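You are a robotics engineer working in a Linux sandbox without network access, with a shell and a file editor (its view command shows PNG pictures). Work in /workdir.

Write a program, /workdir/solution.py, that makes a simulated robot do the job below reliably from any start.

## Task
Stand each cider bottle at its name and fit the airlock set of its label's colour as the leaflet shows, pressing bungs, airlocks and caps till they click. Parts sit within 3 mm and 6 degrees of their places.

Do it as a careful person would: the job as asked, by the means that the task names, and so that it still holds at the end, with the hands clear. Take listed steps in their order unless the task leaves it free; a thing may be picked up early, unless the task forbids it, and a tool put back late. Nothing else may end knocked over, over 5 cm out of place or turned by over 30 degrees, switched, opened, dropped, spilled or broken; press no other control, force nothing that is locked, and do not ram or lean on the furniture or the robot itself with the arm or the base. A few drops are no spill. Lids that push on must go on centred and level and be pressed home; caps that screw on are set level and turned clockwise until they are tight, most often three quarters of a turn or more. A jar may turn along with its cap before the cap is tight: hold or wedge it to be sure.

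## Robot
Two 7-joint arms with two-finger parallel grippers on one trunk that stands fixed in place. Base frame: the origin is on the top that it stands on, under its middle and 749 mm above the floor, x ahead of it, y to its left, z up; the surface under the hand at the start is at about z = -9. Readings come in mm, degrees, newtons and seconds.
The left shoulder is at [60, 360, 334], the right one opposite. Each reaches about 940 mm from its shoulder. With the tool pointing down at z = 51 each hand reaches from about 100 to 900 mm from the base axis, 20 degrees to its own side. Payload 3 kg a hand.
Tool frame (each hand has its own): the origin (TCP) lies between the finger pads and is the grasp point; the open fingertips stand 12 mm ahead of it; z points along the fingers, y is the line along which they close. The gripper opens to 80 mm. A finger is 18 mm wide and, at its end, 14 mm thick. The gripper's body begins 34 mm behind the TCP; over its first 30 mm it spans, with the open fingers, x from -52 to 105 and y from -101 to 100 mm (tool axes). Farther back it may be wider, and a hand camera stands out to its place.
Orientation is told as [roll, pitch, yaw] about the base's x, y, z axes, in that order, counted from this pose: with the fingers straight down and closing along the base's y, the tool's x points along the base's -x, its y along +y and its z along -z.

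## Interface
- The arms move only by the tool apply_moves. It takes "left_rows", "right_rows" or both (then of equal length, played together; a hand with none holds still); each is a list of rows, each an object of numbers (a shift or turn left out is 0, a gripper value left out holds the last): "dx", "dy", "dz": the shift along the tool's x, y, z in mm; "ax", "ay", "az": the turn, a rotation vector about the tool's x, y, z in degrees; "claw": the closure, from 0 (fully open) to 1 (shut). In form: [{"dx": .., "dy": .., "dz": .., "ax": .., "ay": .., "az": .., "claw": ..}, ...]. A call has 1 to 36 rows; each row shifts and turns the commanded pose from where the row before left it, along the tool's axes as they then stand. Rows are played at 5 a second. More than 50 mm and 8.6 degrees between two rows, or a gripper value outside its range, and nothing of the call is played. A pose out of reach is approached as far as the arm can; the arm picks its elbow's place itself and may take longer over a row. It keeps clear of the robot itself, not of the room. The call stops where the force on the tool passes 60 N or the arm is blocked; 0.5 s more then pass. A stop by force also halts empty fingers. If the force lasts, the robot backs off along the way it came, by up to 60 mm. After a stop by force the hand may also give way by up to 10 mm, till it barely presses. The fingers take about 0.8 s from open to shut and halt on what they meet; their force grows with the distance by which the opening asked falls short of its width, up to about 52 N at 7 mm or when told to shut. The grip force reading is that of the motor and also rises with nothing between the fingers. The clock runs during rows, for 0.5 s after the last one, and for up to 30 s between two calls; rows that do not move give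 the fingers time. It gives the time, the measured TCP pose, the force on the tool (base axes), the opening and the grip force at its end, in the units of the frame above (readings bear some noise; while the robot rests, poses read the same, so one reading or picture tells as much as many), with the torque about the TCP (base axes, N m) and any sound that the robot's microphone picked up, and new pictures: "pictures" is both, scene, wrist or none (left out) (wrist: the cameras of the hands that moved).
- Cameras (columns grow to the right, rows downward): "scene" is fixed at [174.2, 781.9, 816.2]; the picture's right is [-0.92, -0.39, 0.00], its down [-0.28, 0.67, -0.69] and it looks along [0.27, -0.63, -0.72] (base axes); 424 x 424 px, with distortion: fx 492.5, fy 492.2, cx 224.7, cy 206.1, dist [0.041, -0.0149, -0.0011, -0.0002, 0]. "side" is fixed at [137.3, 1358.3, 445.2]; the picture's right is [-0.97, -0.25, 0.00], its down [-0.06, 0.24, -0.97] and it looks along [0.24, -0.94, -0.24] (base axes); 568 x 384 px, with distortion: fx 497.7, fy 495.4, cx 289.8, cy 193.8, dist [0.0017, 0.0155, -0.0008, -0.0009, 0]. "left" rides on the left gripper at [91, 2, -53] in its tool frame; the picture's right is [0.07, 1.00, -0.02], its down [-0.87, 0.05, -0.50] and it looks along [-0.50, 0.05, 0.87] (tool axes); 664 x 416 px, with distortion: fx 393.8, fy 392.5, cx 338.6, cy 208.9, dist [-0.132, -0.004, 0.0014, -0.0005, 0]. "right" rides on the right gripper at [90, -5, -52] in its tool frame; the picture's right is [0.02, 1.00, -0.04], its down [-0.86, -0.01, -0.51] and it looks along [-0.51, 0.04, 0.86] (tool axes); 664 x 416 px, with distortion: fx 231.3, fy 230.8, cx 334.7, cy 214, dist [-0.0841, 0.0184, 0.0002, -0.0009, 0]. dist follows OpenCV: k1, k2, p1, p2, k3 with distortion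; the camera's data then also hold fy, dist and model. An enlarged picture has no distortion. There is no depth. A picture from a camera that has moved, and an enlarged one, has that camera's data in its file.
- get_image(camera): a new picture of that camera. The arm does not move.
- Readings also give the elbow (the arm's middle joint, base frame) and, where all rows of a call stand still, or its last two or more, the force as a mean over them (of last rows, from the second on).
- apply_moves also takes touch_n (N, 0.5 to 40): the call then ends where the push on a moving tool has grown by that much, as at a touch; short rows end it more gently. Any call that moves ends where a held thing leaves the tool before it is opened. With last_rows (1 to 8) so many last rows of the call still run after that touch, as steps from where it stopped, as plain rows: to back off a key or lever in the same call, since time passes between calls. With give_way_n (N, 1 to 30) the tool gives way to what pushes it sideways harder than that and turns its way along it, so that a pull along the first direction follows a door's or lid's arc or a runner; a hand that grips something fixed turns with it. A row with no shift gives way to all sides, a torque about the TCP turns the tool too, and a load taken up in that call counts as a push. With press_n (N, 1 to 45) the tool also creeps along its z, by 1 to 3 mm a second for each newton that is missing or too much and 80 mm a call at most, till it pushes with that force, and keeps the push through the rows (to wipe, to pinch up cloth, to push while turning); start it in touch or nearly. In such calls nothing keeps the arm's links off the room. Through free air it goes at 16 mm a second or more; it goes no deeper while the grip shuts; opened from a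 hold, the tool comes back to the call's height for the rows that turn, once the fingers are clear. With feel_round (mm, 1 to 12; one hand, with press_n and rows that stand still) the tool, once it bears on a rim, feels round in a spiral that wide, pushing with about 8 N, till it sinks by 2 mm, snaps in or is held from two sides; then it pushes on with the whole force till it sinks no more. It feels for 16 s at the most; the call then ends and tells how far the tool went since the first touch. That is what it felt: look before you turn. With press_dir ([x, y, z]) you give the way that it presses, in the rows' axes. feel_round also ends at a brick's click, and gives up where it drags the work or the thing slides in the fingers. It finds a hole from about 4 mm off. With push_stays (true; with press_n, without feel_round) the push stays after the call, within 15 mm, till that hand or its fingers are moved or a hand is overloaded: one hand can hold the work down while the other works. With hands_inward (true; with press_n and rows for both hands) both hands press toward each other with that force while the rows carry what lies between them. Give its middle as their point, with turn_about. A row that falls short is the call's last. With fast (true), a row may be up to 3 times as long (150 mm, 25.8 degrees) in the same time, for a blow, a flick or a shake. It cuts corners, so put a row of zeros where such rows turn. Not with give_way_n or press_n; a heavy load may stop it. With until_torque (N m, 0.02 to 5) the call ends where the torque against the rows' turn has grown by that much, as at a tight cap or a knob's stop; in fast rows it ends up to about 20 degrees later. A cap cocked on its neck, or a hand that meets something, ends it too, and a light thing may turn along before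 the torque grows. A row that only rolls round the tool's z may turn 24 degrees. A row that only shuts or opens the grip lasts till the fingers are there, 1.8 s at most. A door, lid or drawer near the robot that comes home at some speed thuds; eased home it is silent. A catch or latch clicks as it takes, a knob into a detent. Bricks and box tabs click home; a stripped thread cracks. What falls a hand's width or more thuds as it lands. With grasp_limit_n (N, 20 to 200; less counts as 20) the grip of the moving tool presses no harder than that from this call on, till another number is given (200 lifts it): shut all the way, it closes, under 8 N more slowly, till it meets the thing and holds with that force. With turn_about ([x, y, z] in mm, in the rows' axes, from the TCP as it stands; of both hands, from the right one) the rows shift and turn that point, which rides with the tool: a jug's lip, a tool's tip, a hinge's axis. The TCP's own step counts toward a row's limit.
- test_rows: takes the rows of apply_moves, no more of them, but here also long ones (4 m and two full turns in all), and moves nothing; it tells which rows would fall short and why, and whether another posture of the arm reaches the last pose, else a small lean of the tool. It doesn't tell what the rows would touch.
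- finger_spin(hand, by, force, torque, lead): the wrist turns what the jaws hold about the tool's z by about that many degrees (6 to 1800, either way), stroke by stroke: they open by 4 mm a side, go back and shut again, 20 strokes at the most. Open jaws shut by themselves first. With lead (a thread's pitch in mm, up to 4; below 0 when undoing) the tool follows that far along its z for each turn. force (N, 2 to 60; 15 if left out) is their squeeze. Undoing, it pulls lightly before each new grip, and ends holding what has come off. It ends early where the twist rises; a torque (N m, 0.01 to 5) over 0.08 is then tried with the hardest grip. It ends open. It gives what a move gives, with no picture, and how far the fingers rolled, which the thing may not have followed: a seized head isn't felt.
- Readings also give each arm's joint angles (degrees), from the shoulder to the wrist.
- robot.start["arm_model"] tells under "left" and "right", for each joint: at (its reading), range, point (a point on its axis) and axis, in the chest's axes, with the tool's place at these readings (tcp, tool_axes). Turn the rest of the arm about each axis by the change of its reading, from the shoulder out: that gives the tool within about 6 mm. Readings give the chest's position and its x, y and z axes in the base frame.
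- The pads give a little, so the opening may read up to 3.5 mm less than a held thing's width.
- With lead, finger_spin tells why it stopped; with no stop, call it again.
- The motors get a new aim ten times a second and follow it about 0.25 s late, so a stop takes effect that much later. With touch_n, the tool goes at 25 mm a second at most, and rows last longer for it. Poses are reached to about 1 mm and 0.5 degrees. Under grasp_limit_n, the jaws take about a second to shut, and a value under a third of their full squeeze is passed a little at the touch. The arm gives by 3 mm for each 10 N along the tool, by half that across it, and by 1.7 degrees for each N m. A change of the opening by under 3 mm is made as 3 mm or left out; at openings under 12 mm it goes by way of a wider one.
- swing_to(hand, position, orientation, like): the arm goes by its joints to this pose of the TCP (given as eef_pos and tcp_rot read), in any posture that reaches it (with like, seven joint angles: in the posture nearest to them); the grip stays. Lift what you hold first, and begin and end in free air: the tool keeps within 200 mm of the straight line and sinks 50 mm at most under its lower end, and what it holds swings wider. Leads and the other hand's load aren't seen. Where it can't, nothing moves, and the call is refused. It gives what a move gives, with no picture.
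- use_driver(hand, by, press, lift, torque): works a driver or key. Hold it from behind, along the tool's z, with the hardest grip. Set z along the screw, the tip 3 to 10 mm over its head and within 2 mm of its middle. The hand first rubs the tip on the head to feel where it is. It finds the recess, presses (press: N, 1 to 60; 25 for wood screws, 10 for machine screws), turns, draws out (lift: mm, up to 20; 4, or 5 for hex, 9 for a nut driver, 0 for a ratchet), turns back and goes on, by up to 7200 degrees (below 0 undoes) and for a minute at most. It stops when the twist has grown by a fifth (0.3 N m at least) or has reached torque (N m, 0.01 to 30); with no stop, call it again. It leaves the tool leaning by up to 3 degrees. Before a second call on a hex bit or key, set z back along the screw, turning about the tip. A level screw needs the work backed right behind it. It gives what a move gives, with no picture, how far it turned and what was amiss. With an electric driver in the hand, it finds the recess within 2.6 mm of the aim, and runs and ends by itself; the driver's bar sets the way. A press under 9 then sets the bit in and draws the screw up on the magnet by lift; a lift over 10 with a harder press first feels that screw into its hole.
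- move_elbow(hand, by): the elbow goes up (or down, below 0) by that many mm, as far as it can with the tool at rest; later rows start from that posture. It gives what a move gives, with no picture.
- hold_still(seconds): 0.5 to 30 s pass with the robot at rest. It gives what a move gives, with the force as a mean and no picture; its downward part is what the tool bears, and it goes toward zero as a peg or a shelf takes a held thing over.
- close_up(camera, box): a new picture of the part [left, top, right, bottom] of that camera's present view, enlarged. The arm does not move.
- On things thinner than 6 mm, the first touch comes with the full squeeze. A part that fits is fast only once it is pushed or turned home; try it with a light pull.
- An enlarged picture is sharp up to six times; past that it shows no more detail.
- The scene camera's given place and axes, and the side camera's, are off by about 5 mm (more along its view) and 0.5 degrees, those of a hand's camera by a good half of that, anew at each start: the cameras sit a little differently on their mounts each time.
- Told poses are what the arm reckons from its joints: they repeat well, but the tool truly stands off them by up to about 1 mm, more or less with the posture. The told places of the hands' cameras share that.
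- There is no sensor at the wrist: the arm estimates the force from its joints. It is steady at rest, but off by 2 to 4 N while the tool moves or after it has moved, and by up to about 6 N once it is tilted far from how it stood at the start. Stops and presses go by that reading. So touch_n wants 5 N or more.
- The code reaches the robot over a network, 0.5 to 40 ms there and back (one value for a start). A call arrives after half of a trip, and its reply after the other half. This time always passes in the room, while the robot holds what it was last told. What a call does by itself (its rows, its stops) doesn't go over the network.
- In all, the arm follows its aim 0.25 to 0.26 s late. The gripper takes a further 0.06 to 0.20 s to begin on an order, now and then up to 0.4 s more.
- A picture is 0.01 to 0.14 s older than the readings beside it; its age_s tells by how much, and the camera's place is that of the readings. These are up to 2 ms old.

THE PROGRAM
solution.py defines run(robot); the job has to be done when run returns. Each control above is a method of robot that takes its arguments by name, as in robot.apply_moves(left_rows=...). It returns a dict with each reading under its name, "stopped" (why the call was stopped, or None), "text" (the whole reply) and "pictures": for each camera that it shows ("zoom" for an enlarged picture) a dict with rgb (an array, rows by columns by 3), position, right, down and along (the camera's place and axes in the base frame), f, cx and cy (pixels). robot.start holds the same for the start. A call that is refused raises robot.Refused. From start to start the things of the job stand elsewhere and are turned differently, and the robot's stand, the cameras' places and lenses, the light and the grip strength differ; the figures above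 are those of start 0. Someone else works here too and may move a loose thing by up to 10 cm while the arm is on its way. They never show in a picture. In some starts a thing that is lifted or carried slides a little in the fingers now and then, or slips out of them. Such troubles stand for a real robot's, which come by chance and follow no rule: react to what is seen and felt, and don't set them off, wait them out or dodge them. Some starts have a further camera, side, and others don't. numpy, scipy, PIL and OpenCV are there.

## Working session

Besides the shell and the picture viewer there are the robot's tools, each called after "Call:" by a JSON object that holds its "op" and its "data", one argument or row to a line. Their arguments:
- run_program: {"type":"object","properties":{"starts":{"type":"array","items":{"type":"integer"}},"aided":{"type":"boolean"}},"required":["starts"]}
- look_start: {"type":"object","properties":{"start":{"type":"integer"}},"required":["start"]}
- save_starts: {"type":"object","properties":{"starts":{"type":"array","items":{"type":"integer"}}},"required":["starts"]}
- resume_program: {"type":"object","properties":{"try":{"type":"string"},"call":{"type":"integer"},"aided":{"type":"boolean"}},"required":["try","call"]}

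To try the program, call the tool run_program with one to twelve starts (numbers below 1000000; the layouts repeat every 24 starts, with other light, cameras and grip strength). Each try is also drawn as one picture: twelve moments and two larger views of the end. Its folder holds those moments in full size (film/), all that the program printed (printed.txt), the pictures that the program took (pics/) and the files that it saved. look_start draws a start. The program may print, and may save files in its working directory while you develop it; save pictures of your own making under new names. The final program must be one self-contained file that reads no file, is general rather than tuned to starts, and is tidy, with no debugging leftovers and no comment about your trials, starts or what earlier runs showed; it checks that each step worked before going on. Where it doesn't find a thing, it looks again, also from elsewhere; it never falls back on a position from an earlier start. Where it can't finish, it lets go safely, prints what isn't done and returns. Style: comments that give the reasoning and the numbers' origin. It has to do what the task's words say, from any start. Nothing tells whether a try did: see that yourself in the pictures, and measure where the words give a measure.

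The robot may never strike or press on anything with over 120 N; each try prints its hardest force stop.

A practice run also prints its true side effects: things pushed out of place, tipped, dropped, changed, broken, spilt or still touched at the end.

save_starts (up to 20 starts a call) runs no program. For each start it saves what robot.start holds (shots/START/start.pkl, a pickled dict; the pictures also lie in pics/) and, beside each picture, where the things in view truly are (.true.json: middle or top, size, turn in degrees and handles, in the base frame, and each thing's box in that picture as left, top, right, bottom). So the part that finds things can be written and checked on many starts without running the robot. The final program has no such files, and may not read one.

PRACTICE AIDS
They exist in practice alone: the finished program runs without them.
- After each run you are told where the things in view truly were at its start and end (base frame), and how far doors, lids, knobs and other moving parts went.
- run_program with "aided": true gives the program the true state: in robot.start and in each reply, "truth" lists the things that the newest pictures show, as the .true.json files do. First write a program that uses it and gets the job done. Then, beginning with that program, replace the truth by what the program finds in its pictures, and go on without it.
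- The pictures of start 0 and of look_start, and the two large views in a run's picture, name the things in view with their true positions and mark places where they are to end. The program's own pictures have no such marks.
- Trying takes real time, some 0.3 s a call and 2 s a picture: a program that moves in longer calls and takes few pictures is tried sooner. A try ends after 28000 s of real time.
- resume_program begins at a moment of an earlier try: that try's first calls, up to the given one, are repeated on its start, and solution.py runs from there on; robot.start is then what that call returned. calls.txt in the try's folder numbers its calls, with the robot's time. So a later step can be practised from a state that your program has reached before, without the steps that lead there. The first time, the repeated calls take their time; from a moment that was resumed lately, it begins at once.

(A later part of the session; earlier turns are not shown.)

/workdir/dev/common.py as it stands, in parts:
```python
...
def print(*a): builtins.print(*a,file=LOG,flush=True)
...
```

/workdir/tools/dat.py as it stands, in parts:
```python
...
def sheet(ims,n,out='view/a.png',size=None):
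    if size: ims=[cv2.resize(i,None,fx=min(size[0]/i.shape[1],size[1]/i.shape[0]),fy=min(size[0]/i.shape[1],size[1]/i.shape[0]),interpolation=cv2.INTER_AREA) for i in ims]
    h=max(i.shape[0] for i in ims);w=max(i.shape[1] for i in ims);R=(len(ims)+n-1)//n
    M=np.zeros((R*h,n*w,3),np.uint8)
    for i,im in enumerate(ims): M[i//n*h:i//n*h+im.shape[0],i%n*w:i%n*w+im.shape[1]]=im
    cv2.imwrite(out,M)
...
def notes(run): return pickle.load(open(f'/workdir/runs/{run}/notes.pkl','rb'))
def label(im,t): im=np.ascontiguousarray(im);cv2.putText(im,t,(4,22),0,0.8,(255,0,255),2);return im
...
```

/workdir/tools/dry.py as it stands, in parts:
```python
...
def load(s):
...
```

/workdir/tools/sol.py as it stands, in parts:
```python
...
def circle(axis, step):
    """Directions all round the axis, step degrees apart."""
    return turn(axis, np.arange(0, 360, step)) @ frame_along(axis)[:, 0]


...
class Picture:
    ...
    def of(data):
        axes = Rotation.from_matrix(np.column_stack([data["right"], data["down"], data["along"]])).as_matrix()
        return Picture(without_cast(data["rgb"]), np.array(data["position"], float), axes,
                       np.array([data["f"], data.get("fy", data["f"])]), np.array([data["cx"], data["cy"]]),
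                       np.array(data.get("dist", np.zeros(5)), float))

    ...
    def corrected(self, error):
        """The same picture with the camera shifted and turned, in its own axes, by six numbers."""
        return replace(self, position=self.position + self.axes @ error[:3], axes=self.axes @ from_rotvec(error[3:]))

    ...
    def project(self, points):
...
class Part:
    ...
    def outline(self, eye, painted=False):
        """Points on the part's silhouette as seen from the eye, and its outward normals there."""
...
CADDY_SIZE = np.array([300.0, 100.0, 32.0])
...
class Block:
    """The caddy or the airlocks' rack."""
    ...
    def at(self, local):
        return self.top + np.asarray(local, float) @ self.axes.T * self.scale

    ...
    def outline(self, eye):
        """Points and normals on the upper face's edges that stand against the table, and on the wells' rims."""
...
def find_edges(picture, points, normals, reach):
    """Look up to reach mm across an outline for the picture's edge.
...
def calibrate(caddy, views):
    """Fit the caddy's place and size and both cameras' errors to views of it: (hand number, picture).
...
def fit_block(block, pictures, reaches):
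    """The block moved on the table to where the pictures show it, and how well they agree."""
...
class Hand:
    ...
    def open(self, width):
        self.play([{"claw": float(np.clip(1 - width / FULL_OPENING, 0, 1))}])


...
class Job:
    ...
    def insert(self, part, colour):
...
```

```bash
cd /workdir; ls runs/033_start1029 runs/033_start1029/film; ls runs/033_start1029/pics | wc -l; cat dev/log.py; cat dev/common.py; cat tools/pics.py; head -c 700 shots/0/pics/*scene*.true.json
```

```text
runs/033_start1029:
calls.txt
film
film.png
pics
printed.txt
solution.py

runs/033_start1029/film:
00_0s.png
01_36s.png
02_69s.png
03_106s.png
04_150s.png
05_224s.png
06_348s.png
07_480s.png
08_627s.png
09_733s.png
10_856s.png
11_994s.png
222
NOTES=[];CALLS=[];STATE={'n':0,'truth':[]}
def small(x):
    if isinstance(x,Picture): return ('Picture',pack(x))
    if isinstance(x,Part): return ('Part',dict(x.__dict__))
    if isinstance(x,Block): return ('Block',dict(x.__dict__))
    if isinstance(x,(tuple,list)): return [small(v) for v in x]
    return x
def note(tag,data,*text):
    extra=''
    if tag in('measure','load') and STATE['truth']:
        p=data[2];c=[q for q in truth_parts(STATE['truth'],p.scale) if str(q)==str(p)]
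        if c:
            q=min(c,key=lambda q:np.linalg.norm(q.middle-p.middle));extra=f'| err {p.middle-q.middle} prior {data[1].middle-q.middle} tilt {angle_between(q.axis,UP)-angle_between(data[1].axis,UP):.0f}'
    print(f'#{len(NOTES)}',tag,*text,extra);NOTES.append((tag,small(data),STATE['truth']))
class Spy:
    def __init__(s,robot): s._r=robot;s.start=robot.start;s.Refused=robot.Refused
    def __getattr__(s,c):
        def f(**k):
            t0=time.process_time()
            try: r=getattr(s._r,c)(**k);STATE['n']+=1
            except s.Refused as e:
                print('  REFUSED',STATE['n'],c,str(e)[:60],np.round(k.get('position',0)));raise
            if 'truth' in r: STATE['truth']=r['truth']
            CALLS.append((STATE['n'],c,k,{a:b for a,b in r.items() if a not in('pictures','text','truth')},t0-STATE.get('cpu',t0)));STATE['cpu']=time.process_time()
            if c=='apply_moves' or r.get('stopped') or r.get('heard'):
                h=k.get('hand') or ('left' if 'left_rows' in k else 'right')
                st=(r.get('stopped') or '').replace('; the commanded pose is now the measured one','').replace('the force on the tool changed by as much as was asked','TOUCH').split('; the commanded')[0]
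                print('   ',STATE['n'],c[:5],h[0],r['t'],np.array(r[h+'_eef_pos']),'F',np.array(r[h+'_force']),'w',r[h+'_width'],st,r.get('heard',''),r['text'][:400] if 'feel_round' in k else '')
            return r
        return f
_survey=survey
def survey(hands):
    points,views=_survey(hands);note('survey',(points[::2].astype(np.float16),views));return points,views
_run=run
def run(robot):
    STATE['truth']=robot.start.get('truth',[]);note('start',None)
    try: _run(Spy(robot))
    finally: pickle.dump(CALLS,open('calls.pkl','wb'));pickle.dump(NOTES,open('notes.pkl','wb'));print('cpu',time.process_time())
import pickle,time,builtins,os
LOG=open('log.txt','w')
def print(*a): builtins.print(*a,file=LOG,flush=True)
np.set_printoptions(precision=1,suppress=True,linewidth=200)
def pack(p):
    d=dict(p.__dict__);d['rgb']=cv2.imencode('.png',d['rgb'])[1];d['hidden']=cv2.imencode('.png',d['hidden'].astype(np.uint8))[1];return d
COL={'apple':'green','pear':'yellow','cherry':'red'}
def truth_parts(th,s):
    parts=[]
    for t in th:
        n=t['name'];w=n.split()
        if n.endswith('cider bottle'): kind,col='bottle',COL[w[0]]
        elif w[-1] in('bung','cap','airlock'): kind,col=w[-1],w[0]
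        elif w[-1]=='bell': kind,col='bell','white'
        else: continue
        ax=turn(UP,t['yaw'])@turn(Y,-t.get('tilt',0))@UP
        p=Part(kind,col,np.zeros(3),ax,s);p.foot=np.array(t['centre'])-ax*p.length/2;parts.append(p)
    return parts
import sys,glob,json,os;sys.path.insert(0,'/workdir/tools')
from recon import *
def run_pics(run,a,b):
    room,L,R,views,N=recon(run);errors=big([x for t,x,tr in N if t=='calibrated'][-1])[1]
    out=[];F=iter(sorted(glob.glob(f'runs/{run}/pics/*_zoom.png'),key=lambda f:int(os.path.basename(f).split('_')[0])))
    for n,c,k,r,_ in pickle.load(open(f'runs/{run}/calls.pkl','rb')):
        if 'left_eef_pos' in r: L.read(r);R.read(r)
        if c=='close_up': f=next(F)
        if a<=n<=b and c=='close_up':
            d=json.load(open(f[:-4]+'.json'));d['rgb']=cv2.imread(f)[:,:,::-1].copy()
            p=Picture.of(d).corrected(errors[int(k['camera']=='right')]);p.hidden=p.cover(*L.body())|p.cover(*R.body());out.append(p)
    return room,out
{"time_s": 0.0, "things": [{"name": "bottle caddy", "centre": [336.0, 257.0, 7.0], "size": [297.0, 99.0, 32.0], "yaw": -106.0, "tilt": 0, "foot_top_z": [-9.0, 23.0], "box": [187, 229, 321, 366]}, {"name": "apple cider bottle", "centre": [408.0, 469.0, 65.0], "size": [61.0, 61.0, 149.0], "yaw": 79.0, "tilt": 0, "foot_top_z": [-9.0, 140.0], "box": [152, 325, 193, 394]}, {"name": "airlock bell", "centre": [467.0, 183.0, 8.0], "size": [23.0, 23.0, 34.0], "yaw": 66.0, "tilt": 0, "foot_top_z": [-9.0, 25.0], "box": [206, 234, 217, 252]}, {"name": "pear cider bottle", "centre": [507.0, 369.0, 65.0], "size": [61.0, 61.0, 149.0], "yaw": 163.0, "tilt": 0, "foot_top_z": [-9.0, 140.0], "box": [131, 257, 
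```

View /workdir/runs/033_start1029/film.png

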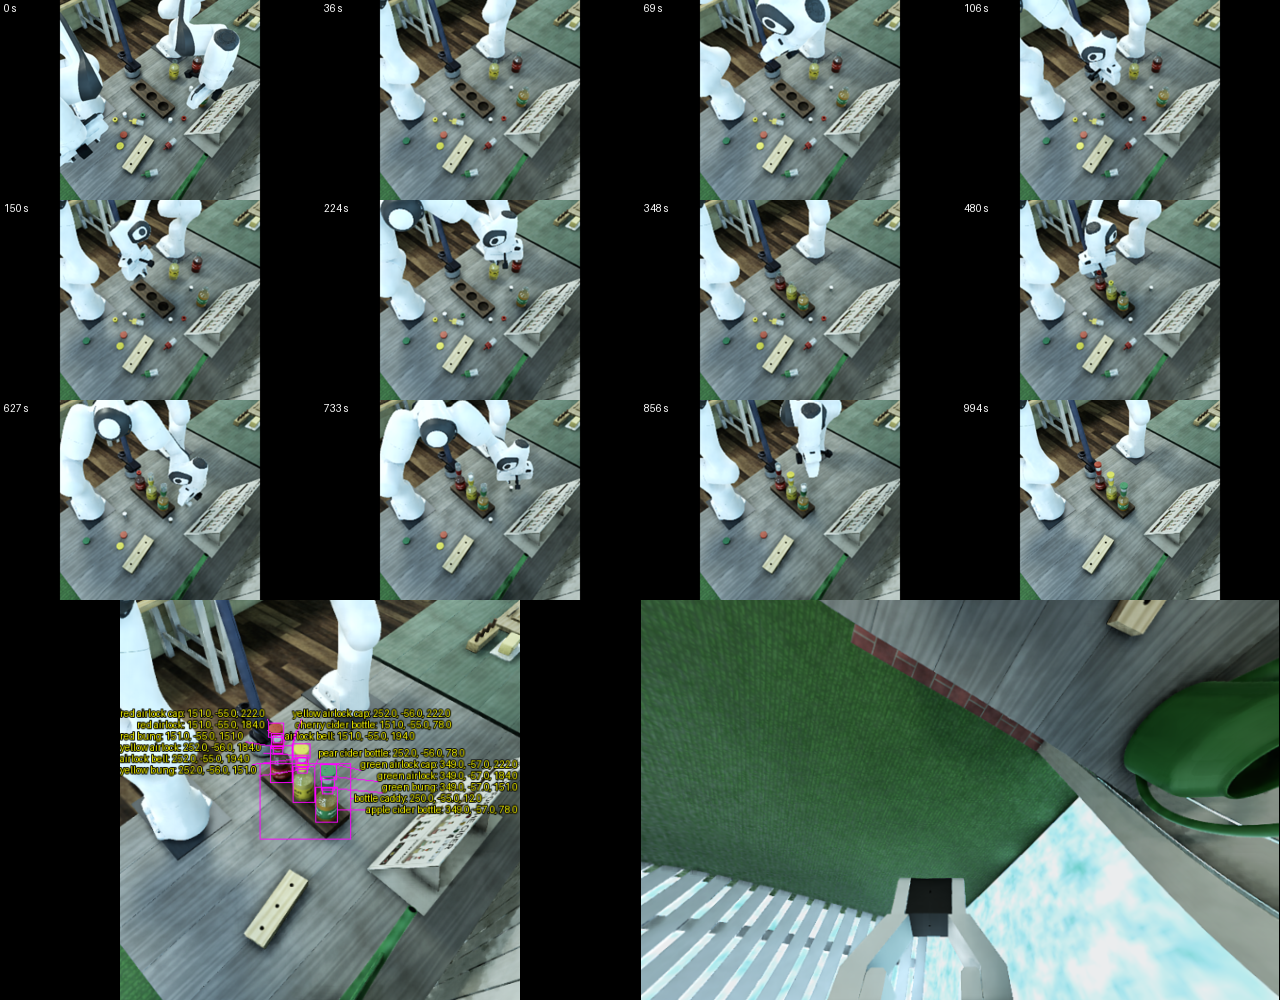

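```bash
cd /workdir; cat > tools/last.py <<'E'
import sys,glob,os;sys.path.insert(0,'/workdir/tools')
from dat import *
# last.py RUN a b [n]: the program's own pictures number a..b (negative: from the end)
run=sys.argv[1];F=sorted(glob.glob(f'runs/{run}/pics/*.png'),key=lambda f:int(os.path.basename(f).split('_')[0]))
a,b=int(sys.argv[2]),int(sys.argv[3]);F=F[a:b or None]
n=int(sys.argv[4]) if len(sys.argv)>4 else 4
sheet([label(cv2.imread(f),os.path.basename(f)) for f in F],n,size=(1500//n,1100//n))
E
python3 tools/last.py 033_start1029 -12 0; ls runs/033_start1029/pics | grep png | tr '\n' ' ' | cut -c1-900; tail -5 runs/033_start1029/calls.txt | cut -c1-300
```

```text
000_left.png 000_right.png 000_scene.png 000_side.png 013_left.png 016_left.png 020_left.png 023_left.png 024_zoom.png 030_left.png 034_left.png 035_zoom.png 038_left.png 041_left.png 046_left.png 049_left.png 050_zoom.png 056_left.png 060_left.png 061_zoom.png 073_right.png 077_right.png 080_right.png 083_right.png 084_zoom.png 090_right.png 094_right.png 095_zoom.png 098_right.png 102_right.png 106_right.png 110_right.png 111_zoom.png 117_right.png 120_right.png 121_zoom.png 127_right.png 134_right.png 139_right.png 144_right.png 148_right.png 153_right.png 158_right.png 163_right.png 177_left.png 181_left.png 186_left.png 190_left.png 196_left.png 200_left.png 203_left.png 208_left.png 231_zoom.png 243_zoom.png 244_right.png 250_zoom.png 268_zoom.png 279_zoom.png 280_left.png 286_zoom.png 310_zoom.png 324_zoom.png 325_right.png 331_zoom.png 354_zoom.png 366_zoom.png 367_zoom.png 377_z
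824 987.5 s swing_to
825 988.8 s swing_to
826 991.0 s swing_to
827 992.5 s swing_to
828 993.7 s swing_to
```

View /workdir/view/a.png

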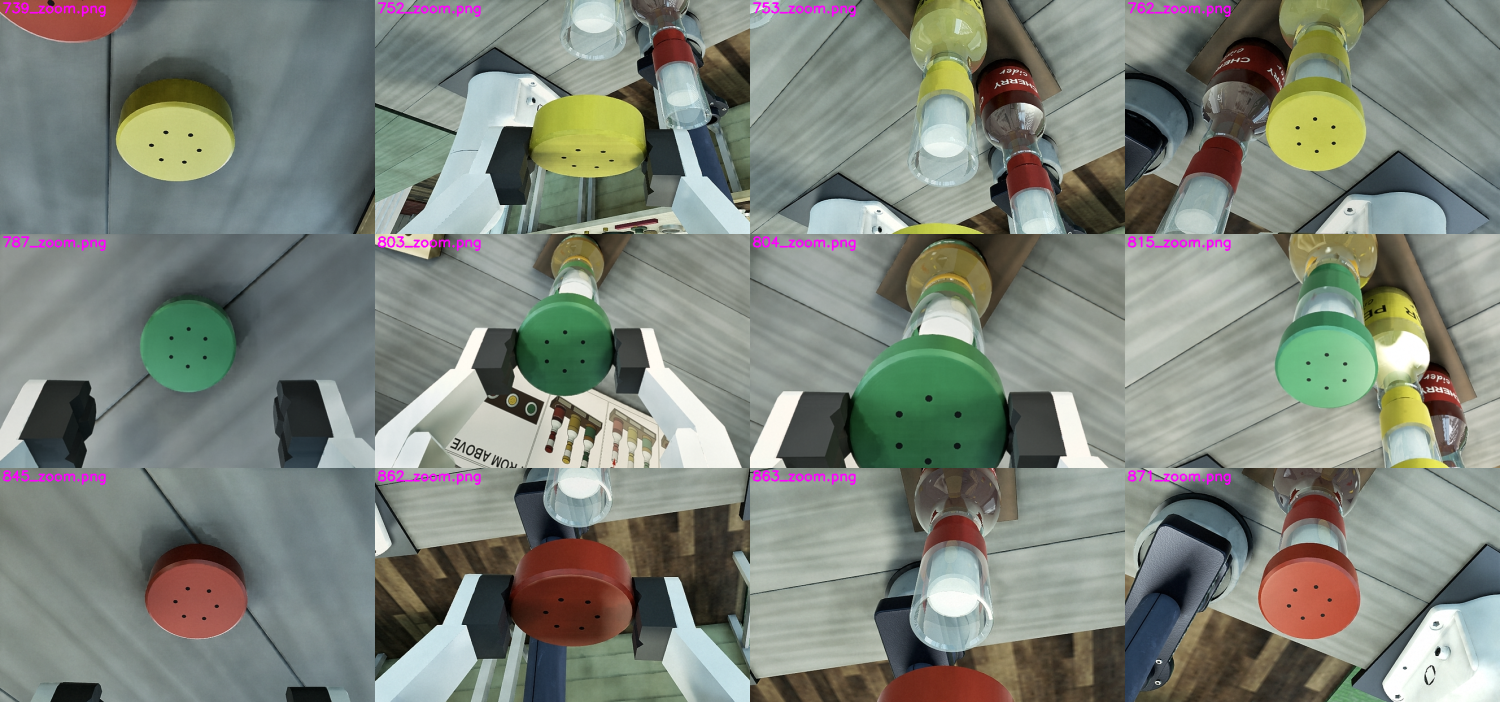

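```bash
cd /workdir && python3 - <<'E'
import sys,glob,os;sys.path.insert(0,'/workdir/tools')
from dat import *
run='033_start1020';F=sorted(glob.glob(f'runs/{run}/pics/*.png'),key=lambda f:int(os.path.basename(f).split('_')[0]))
print([(i,os.path.basename(f)[:-4]) for i,f in enumerate(F[:160])])
E
python3 tools/last.py 033_start1020 36 52
```

```text
[(0, '000_scene'), (1, '000_left'), (2, '000_right'), (3, '000_side'), (4, '015_left'), (5, '019_left'), (6, '022_left'), (7, '026_left'), (8, '027_zoom'), (9, '032_left'), (10, '036_left'), (11, '037_zoom'), (12, '040_left'), (13, '044_left'), (14, '049_left'), (15, '052_left'), (16, '053_zoom'), (17, '059_left'), (18, '063_left'), (19, '064_zoom'), (20, '077_right'), (21, '081_right'), (22, '084_right'), (23, '087_right'), (24, '088_zoom'), (25, '096_right'), (26, '099_right'), (27, '100_zoom'), (28, '104_right'), (29, '107_right'), (30, '112_right'), (31, '115_right'), (32, '116_zoom'), (33, '122_right'), (34, '126_right'), (35, '127_zoom'), (36, '132_right'), (37, '138_right'), (38, '143_right'), (39, '152_right'), (40, '169_right'), (41, '177_right'), (42, '182_right'), (43, '187_right'), (44, '202_left'), (45, '208_left'), (46, '217_left'), (47, '225_left'), (48, '230_left'), (49, '234_left'), (50, '238_left'), (51, '243_left'), (52, '251_left'), (53, '254_left'), (54, '257_left'), (55, '260_left'), (56, '261_zoom'), (57, '266_left'), (58, '269_left'), (59, '270_zoom'), (60, '273_left'), (61, '276_left'), (62, '279_left'), (63, '283_left'), (64, '284_zoom'), (65, '288_left'), (66, '291_left'), (67, '292_zoom'), (68, '301_right'), (69, '304_right'), (70, '307_right'), (71, '310_right'), (72, '311_zoom'), (73, '316_right'), (74, '319_right'), (75, '320_zoom'), (76, '323_right'), (77, '326_right'), (78, '329_right'), (79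, '332_right'), (80, '333_zoom'), (81, '337_right'), (82, '340_right'), (83, '341_zoom'), (84, '345_right'), (85, '350_right'), (86, '355_right'), (87, '365_right'), (88, '380_right'), (89, '386_right'), (90, '394_right'), (91, '408_left'), (92, '413_left'), (93, '422_left'), (94, '429_left'), (95, '434_left'), (96, '438_left'), (97, '445_left'), (98, '451_left'), (99, '459_left'), (100, '462_left'), (101, '465_left'), (102, '468_left'), (103, '469_zoom'), (104, '473_left'), (105, '476_left'), (106, '477_zoom'), (107, '480_left'), (108, '483_left'), (109, '486_left'), (110, '490_left'), (111, '491_zoom'), (112, '495_left'), (113, '498_left'), (114, '499_zoom'), (115, '507_right'), (116, '510_right'), (117, '514_right'), (118, '517_right'), (119, '518_zoom'), (120, '522_right'), (121, '525_right'), (122, '526_zoom'), (123, '529_right'), (124, '532_right'), (125, '535_right'), (126, '538_right'), (127, '539_zoom'), (128, '542_right'), (129, '546_right'), (130, '547_zoom'), (131, '551_right'), (132, '556_right'), (133, '560_right'), (134, '570_right'), (135, '584_right'), (136, '589_right'), (137, '594_right'), (138, '600_right'), (139, '612_left'), (140, '617_left'), (141, '626_left'), (142, '632_left'), (143, '637_left'), (144, '641_left'), (145, '645_left'), (146, '652_left'), (147, '657_zoom'), (148, '668_zoom'), (149, '673_zoom'), (150, '681_zoom'), (151, '686_zoom'), (152, '691_zoom'), (153, '707_zoom'), (154, '720_zoom'), (155, '721_left'), (156, '727_zoom'), (157, '747_zoom'), (158, '762_zoom'), (159, '763_right')]
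```

View /workdir/view/a.png

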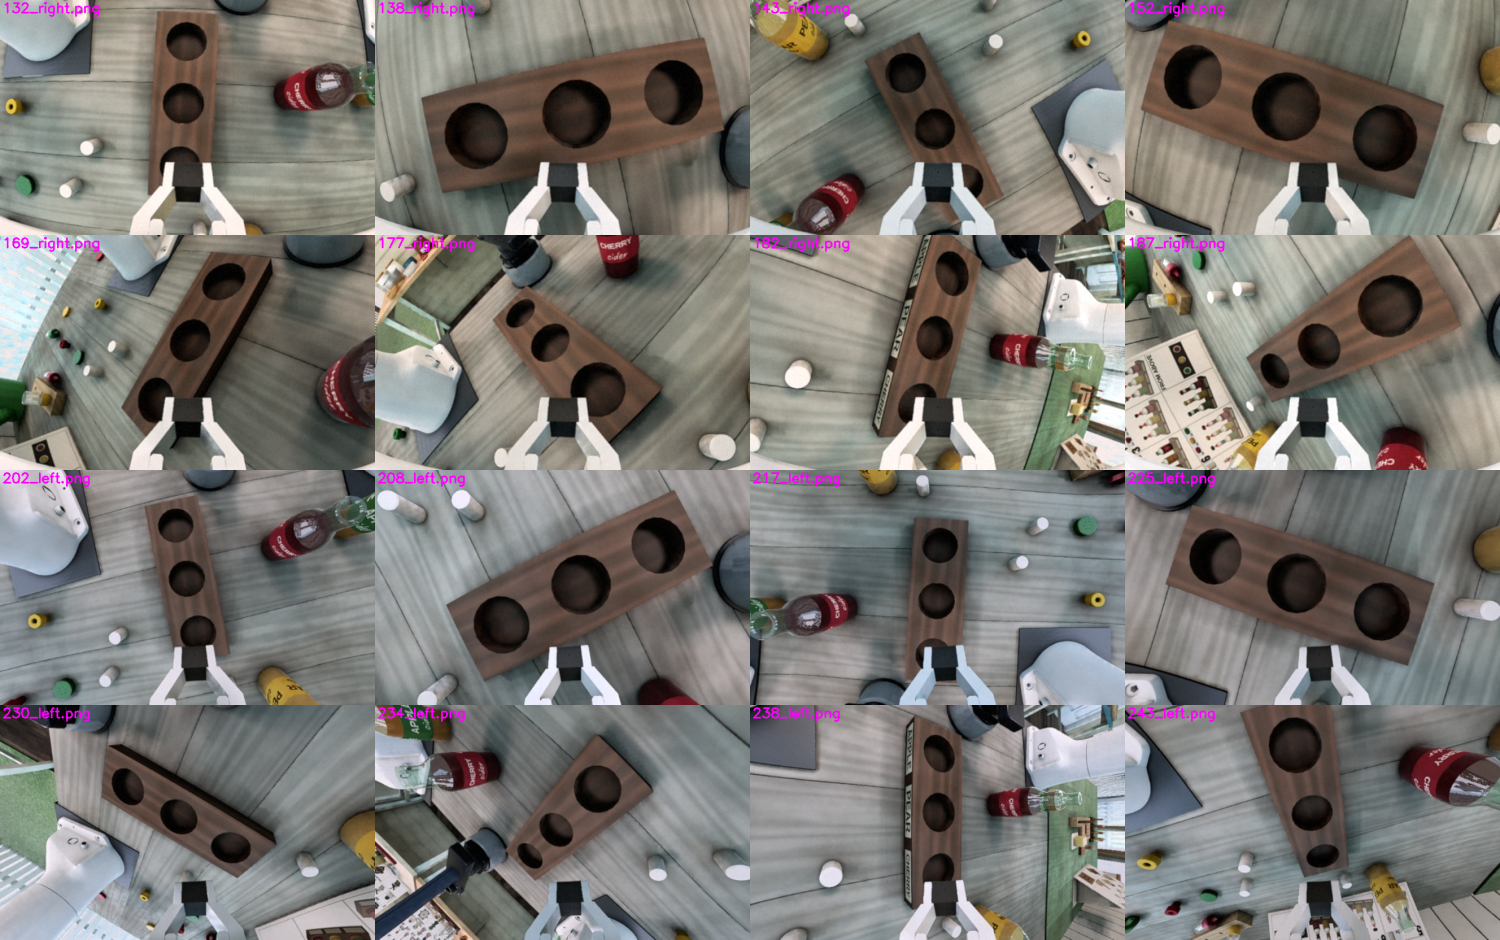

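```bash
cd /workdir && cat runs/033_start1020/pics/138_right.json; echo; cat > tools/raw.py <<'E'
import sys,glob,json,os;sys.path.insert(0,'/workdir/tools')
from dat import *
def files(run): return sorted(glob.glob(f'runs/{run}/pics/*.png'),key=lambda f:int(os.path.basename(f).split('_')[0]))
def raw(f,opening=0):
    """picture without the robot's readings: masks only the fingers, by the nominal mount"""
    d=json.load(open(f[:-4]+'.json'));d['rgb']=cv2.imread(f)[:,:,::-1].copy();p=Picture.of(d)
    m=np.zeros(p.rgb.shape[:2],np.uint8)
    if 'zoom' not in f: cv2.fillConvexPoly(m,np.int32([(280-opening*1.3,278),(385+opening*1.3,278),(450+opening*1.3,416),(215-opening*1.3,416)]),1)
    p.hidden=m>0;return p
E
cat > /tmp/a.py <<'E'
import sys;sys.path.insert(0,'/workdir/tools')
from raw import *
F=files('033_start1020')
c=Block(CADDY_SIZE,np.array([212,-101,27.]),-3,0.945)
for a,b in((36,52),(84,99),(131,147)):
    V=[(int('right' in f),raw(f)) for f in F[a:b]]
    cc,e,ag=calibrate(c,V);print(cc,e,ag)
    print([round(fit_block(cc,[p.corrected(e[n])],(2,1.5))[1],2) for n,p in V])
V=[(int('right' in f),raw(f)) for f in F[36:52]];cc,e,ag=calibrate(c,V)
ims=[]
for i in(1,9):
    n,p=V[i];p=p.corrected(e[n]);k=2.2
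    im=cv2.resize(p.rgb[:,:,::-1],None,fx=k,fy=k,interpolation=cv2.INTER_CUBIC)
    P,px,nn,d=find_edges(p,*cc.outline(p.position),1.5);miss=np.sum((p.project(P)-px)*nn,-1);pix=np.linalg.norm(nn,axis=1)
    for u,m,dd,q in zip(p.project(P),miss,d,pix): cv2.circle(im,tuple(int(v) for v in (u+.5)*k),2,(255,0,0) if dd<=.2 else (0,0,255) if abs(m)>max(.3,q) else (0,255,0),-1)
    ims.append(im[100:780])
sheet(ims,1)
E
python3 /tmp/a.py
```

```text
{"position": [230.9, -103.6, 176.9], "right": [-0.966, 0.2585, -0.0005], "down": [0.2585, 0.966, 0.0019], "along": [0.0009, 0.0018, -1.0], "f": 297.1, "cx": 321.6, "cy": 206.4, "fy": 296.3, "dist": [-0.098, 0.0045, -0.0011, 0.0021, 0], "model": "radial", "age_s": 0.035}
Block(size=array([300., 100.,  32.]), top=array([ 212.25, -100.54,   26.99]), yaw=np.float64(-2.9158910125296895), scale=np.float64(0.9470800019948542)) [[-0.09 -3.11 -6.18  0.31 -0.26 -0.27]
 [ 1.05  0.16  0.72 -0.11 -0.    0.27]] 0.9916923807263233
[np.float64(0.99), np.float64(1.0), np.float64(0.96), np.float64(1.0), np.float64(1.0), np.float64(1.0), np.float64(0.98), np.float64(1.0), np.float64(1.0), np.float64(0.99), np.float64(0.99), np.float64(1.0), np.float64(0.99), np.float64(0.99), np.float64(0.99), np.float64(1.0)]
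Block(size=array([300., 100.,  32.]), top=array([ 212.22, -100.59,   26.93]), yaw=np.float64(-2.8087404515387293), scale=np.float64(0.944988116730661)) [[ 0.07 -2.98 -5.72  0.32 -0.3  -0.38]
 [ 0.92  0.22  1.46 -0.09 -0.01  0.18]] 0.9946207638515331
[np.float64(1.0), np.float64(1.0), np.float64(0.99), np.float64(1.0), np.float64(1.0), np.float64(1.0), np.float64(1.0), np.float64(1.0), np.float64(1.0), np.float64(0.99), np.float64(1.0), np.float64(1.0), np.float64(1.0), np.float64(1.0), np.float64(1.0)]
Block(size=array([300., 100.,  32.]), top=array([ 212.2 , -100.52,   26.93]), yaw=np.float64(-2.863105061877811), scale=np.float64(0.9430354919645293)) [[-0.06 -3.07 -5.29  0.31 -0.26 -0.32]
 [ 1.    0.17  1.62 -0.12  0.02  0.23]] 0.9915905814512254
[np.float64(1.0), np.float64(1.0), np.float64(0.98), np.float64(1.0), np.float64(1.0), np.float64(0.99), np.float64(1.0), np.float64(1.0), np.float64(1.0), np.float64(1.0), np.float64(0.99), np.float64(0.99), np.float64(1.0), np.float64(0.99), np.float64(1.0), np.float64(0.97)]
```

View /workdir/view/a.png

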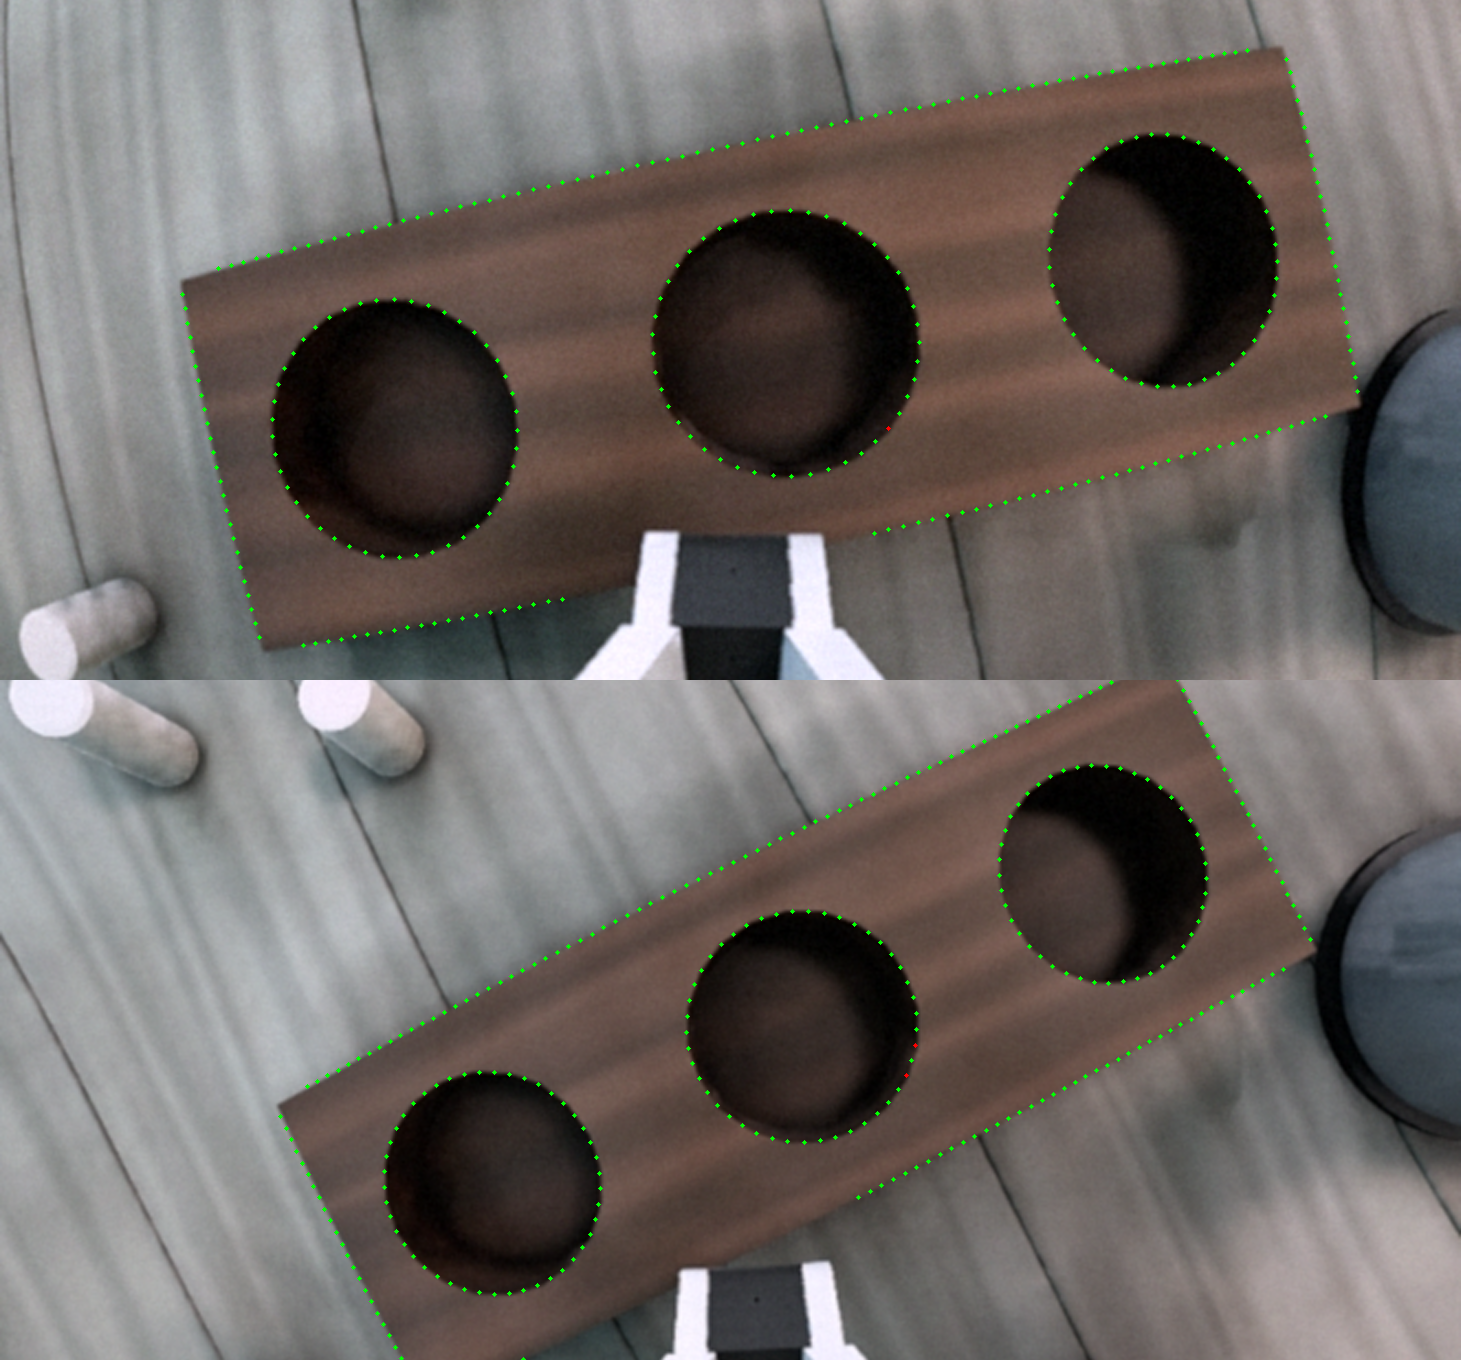

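```bash
cd /workdir && cat > /tmp/a.py <<'E'
import sys,re;sys.path.insert(0,'/workdir/tools')
from raw import *
F=files('033_start1020')
c=Block(CADDY_SIZE,np.array([212,-101,27.]),-3,0.97)
V=[(int('right' in f),raw(f)) for f in F[36:52]]
for sh in((8,0,0),(12,0,0),(16,0,0),(19,0,0),(24,0,0),(-12,0,0),(-18,0,0),(0,10,0),(0,16,0),(0,0,8),(10,8,5)):
    t=time.time();cc,e,ag=calibrate(replace(c,top=c.at(sh)),V);t1=time.time();b,a2=fit_block(replace(c,top=c.at(sh)),[p for _,p in V],(24,18,12,8));print(sh,cc.top,round(ag,2),round(t1-t,1),b.top,round(a2,2),round(time.time()-t1,1))
# first estimates in logged runs
out=[]
for d in sorted(glob.glob('runs/03[0-2]_*'))+sorted(glob.glob('runs/02[7-9]_*')):
    try: N=notes(os.path.basename(d));x=[x for t,x,tr in N if t=='calibrated'][0]
    except Exception as ex: continue
    caddy=big(x[0]);near=x[2];p=near[0][1][1]
    q=p['position']+p['axes'][:,2]*250
    out.append(f"{d[5:]}{np.round((q-caddy.top)@caddy.axes)}")
print(' '.join(out))
E
python3 /tmp/a.py
```

```text
(8, 0, 0) [ 212.25 -100.54   26.99] 0.99 1.0 [ 212.21 -101.03   24.53] 0.33 0.2
(12, 0, 0) [ 212.25 -100.54   26.99] 0.99 1.0 [ 212.21 -101.03   24.52] 0.33 0.2
(16, 0, 0) [ 212.25 -100.54   26.99] 0.99 1.1 [ 212.21 -101.03   24.52] 0.33 0.2
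(19, 0, 0) [ 212.25 -100.54   26.99] 0.99 1.1 [ 212.21 -101.03   24.52] 0.33 0.2
(24, 0, 0) [ 230.3  -101.49   26.98] 0.48 1.1 [ 212.21 -101.03   24.53] 0.33 0.2
(-12, 0, 0) [ 212.25 -100.54   26.99] 0.99 1.0 [ 212.21 -101.03   24.52] 0.33 0.2
(-18, 0, 0) [194.74 -99.72  26.86] 0.5 1.0 [ 212.21 -101.03   24.52] 0.33 0.2
(0, 10, 0) [ 212.25 -100.54   26.99] 0.99 1.0 [ 212.21 -101.03   24.52] 0.33 0.2
(0, 16, 0) [214.44 -86.11  27.9 ] 0.23 1.0 [ 212.21 -101.03   24.53] 0.33 0.2
(0, 0, 8) [ 212.25 -100.54   26.99] 0.99 1.0 [ 212.22 -101.04   24.63] 0.33 0.2
(10, 8, 5) [ 212.25 -100.54   26.99] 0.99 1.1 [ 212.22 -101.04   24.59] 0.33 0.2
030_start10[ 3.  1. -1.] 030_start16[ 3. -5.  4.] 030_start17[-2.  1. -1.] 030_start18[ 4. -1.  4.] 030_start19[1. 0. 2.] 030_start20[ 1. -0.  2.] 030_start21[-0. -1.  3.] 030_start22[ 5. -2. -0.] 031_start17[-2.  2. -1.] 031_start18[ 4. -2.  4.] 031_start2[ 1.  1. -6.] 031_start20[1. 1. 2.] 031_start22[ 4. -3. -1.] 031_start5[-0. -3. -1.] 031_start7[ 0. -1. -1.] 031_start9[-3.  2.  2.] 032_start16[ 3. -5.  3.] 032_start19[ 4. -2.  0.] 032_start2[ 2.  0. -1.] 032_start22[ 5. -2. -1.] 032_start5[ 0. -1. -1.] 032_start7[ 1.  0. -1.]
```

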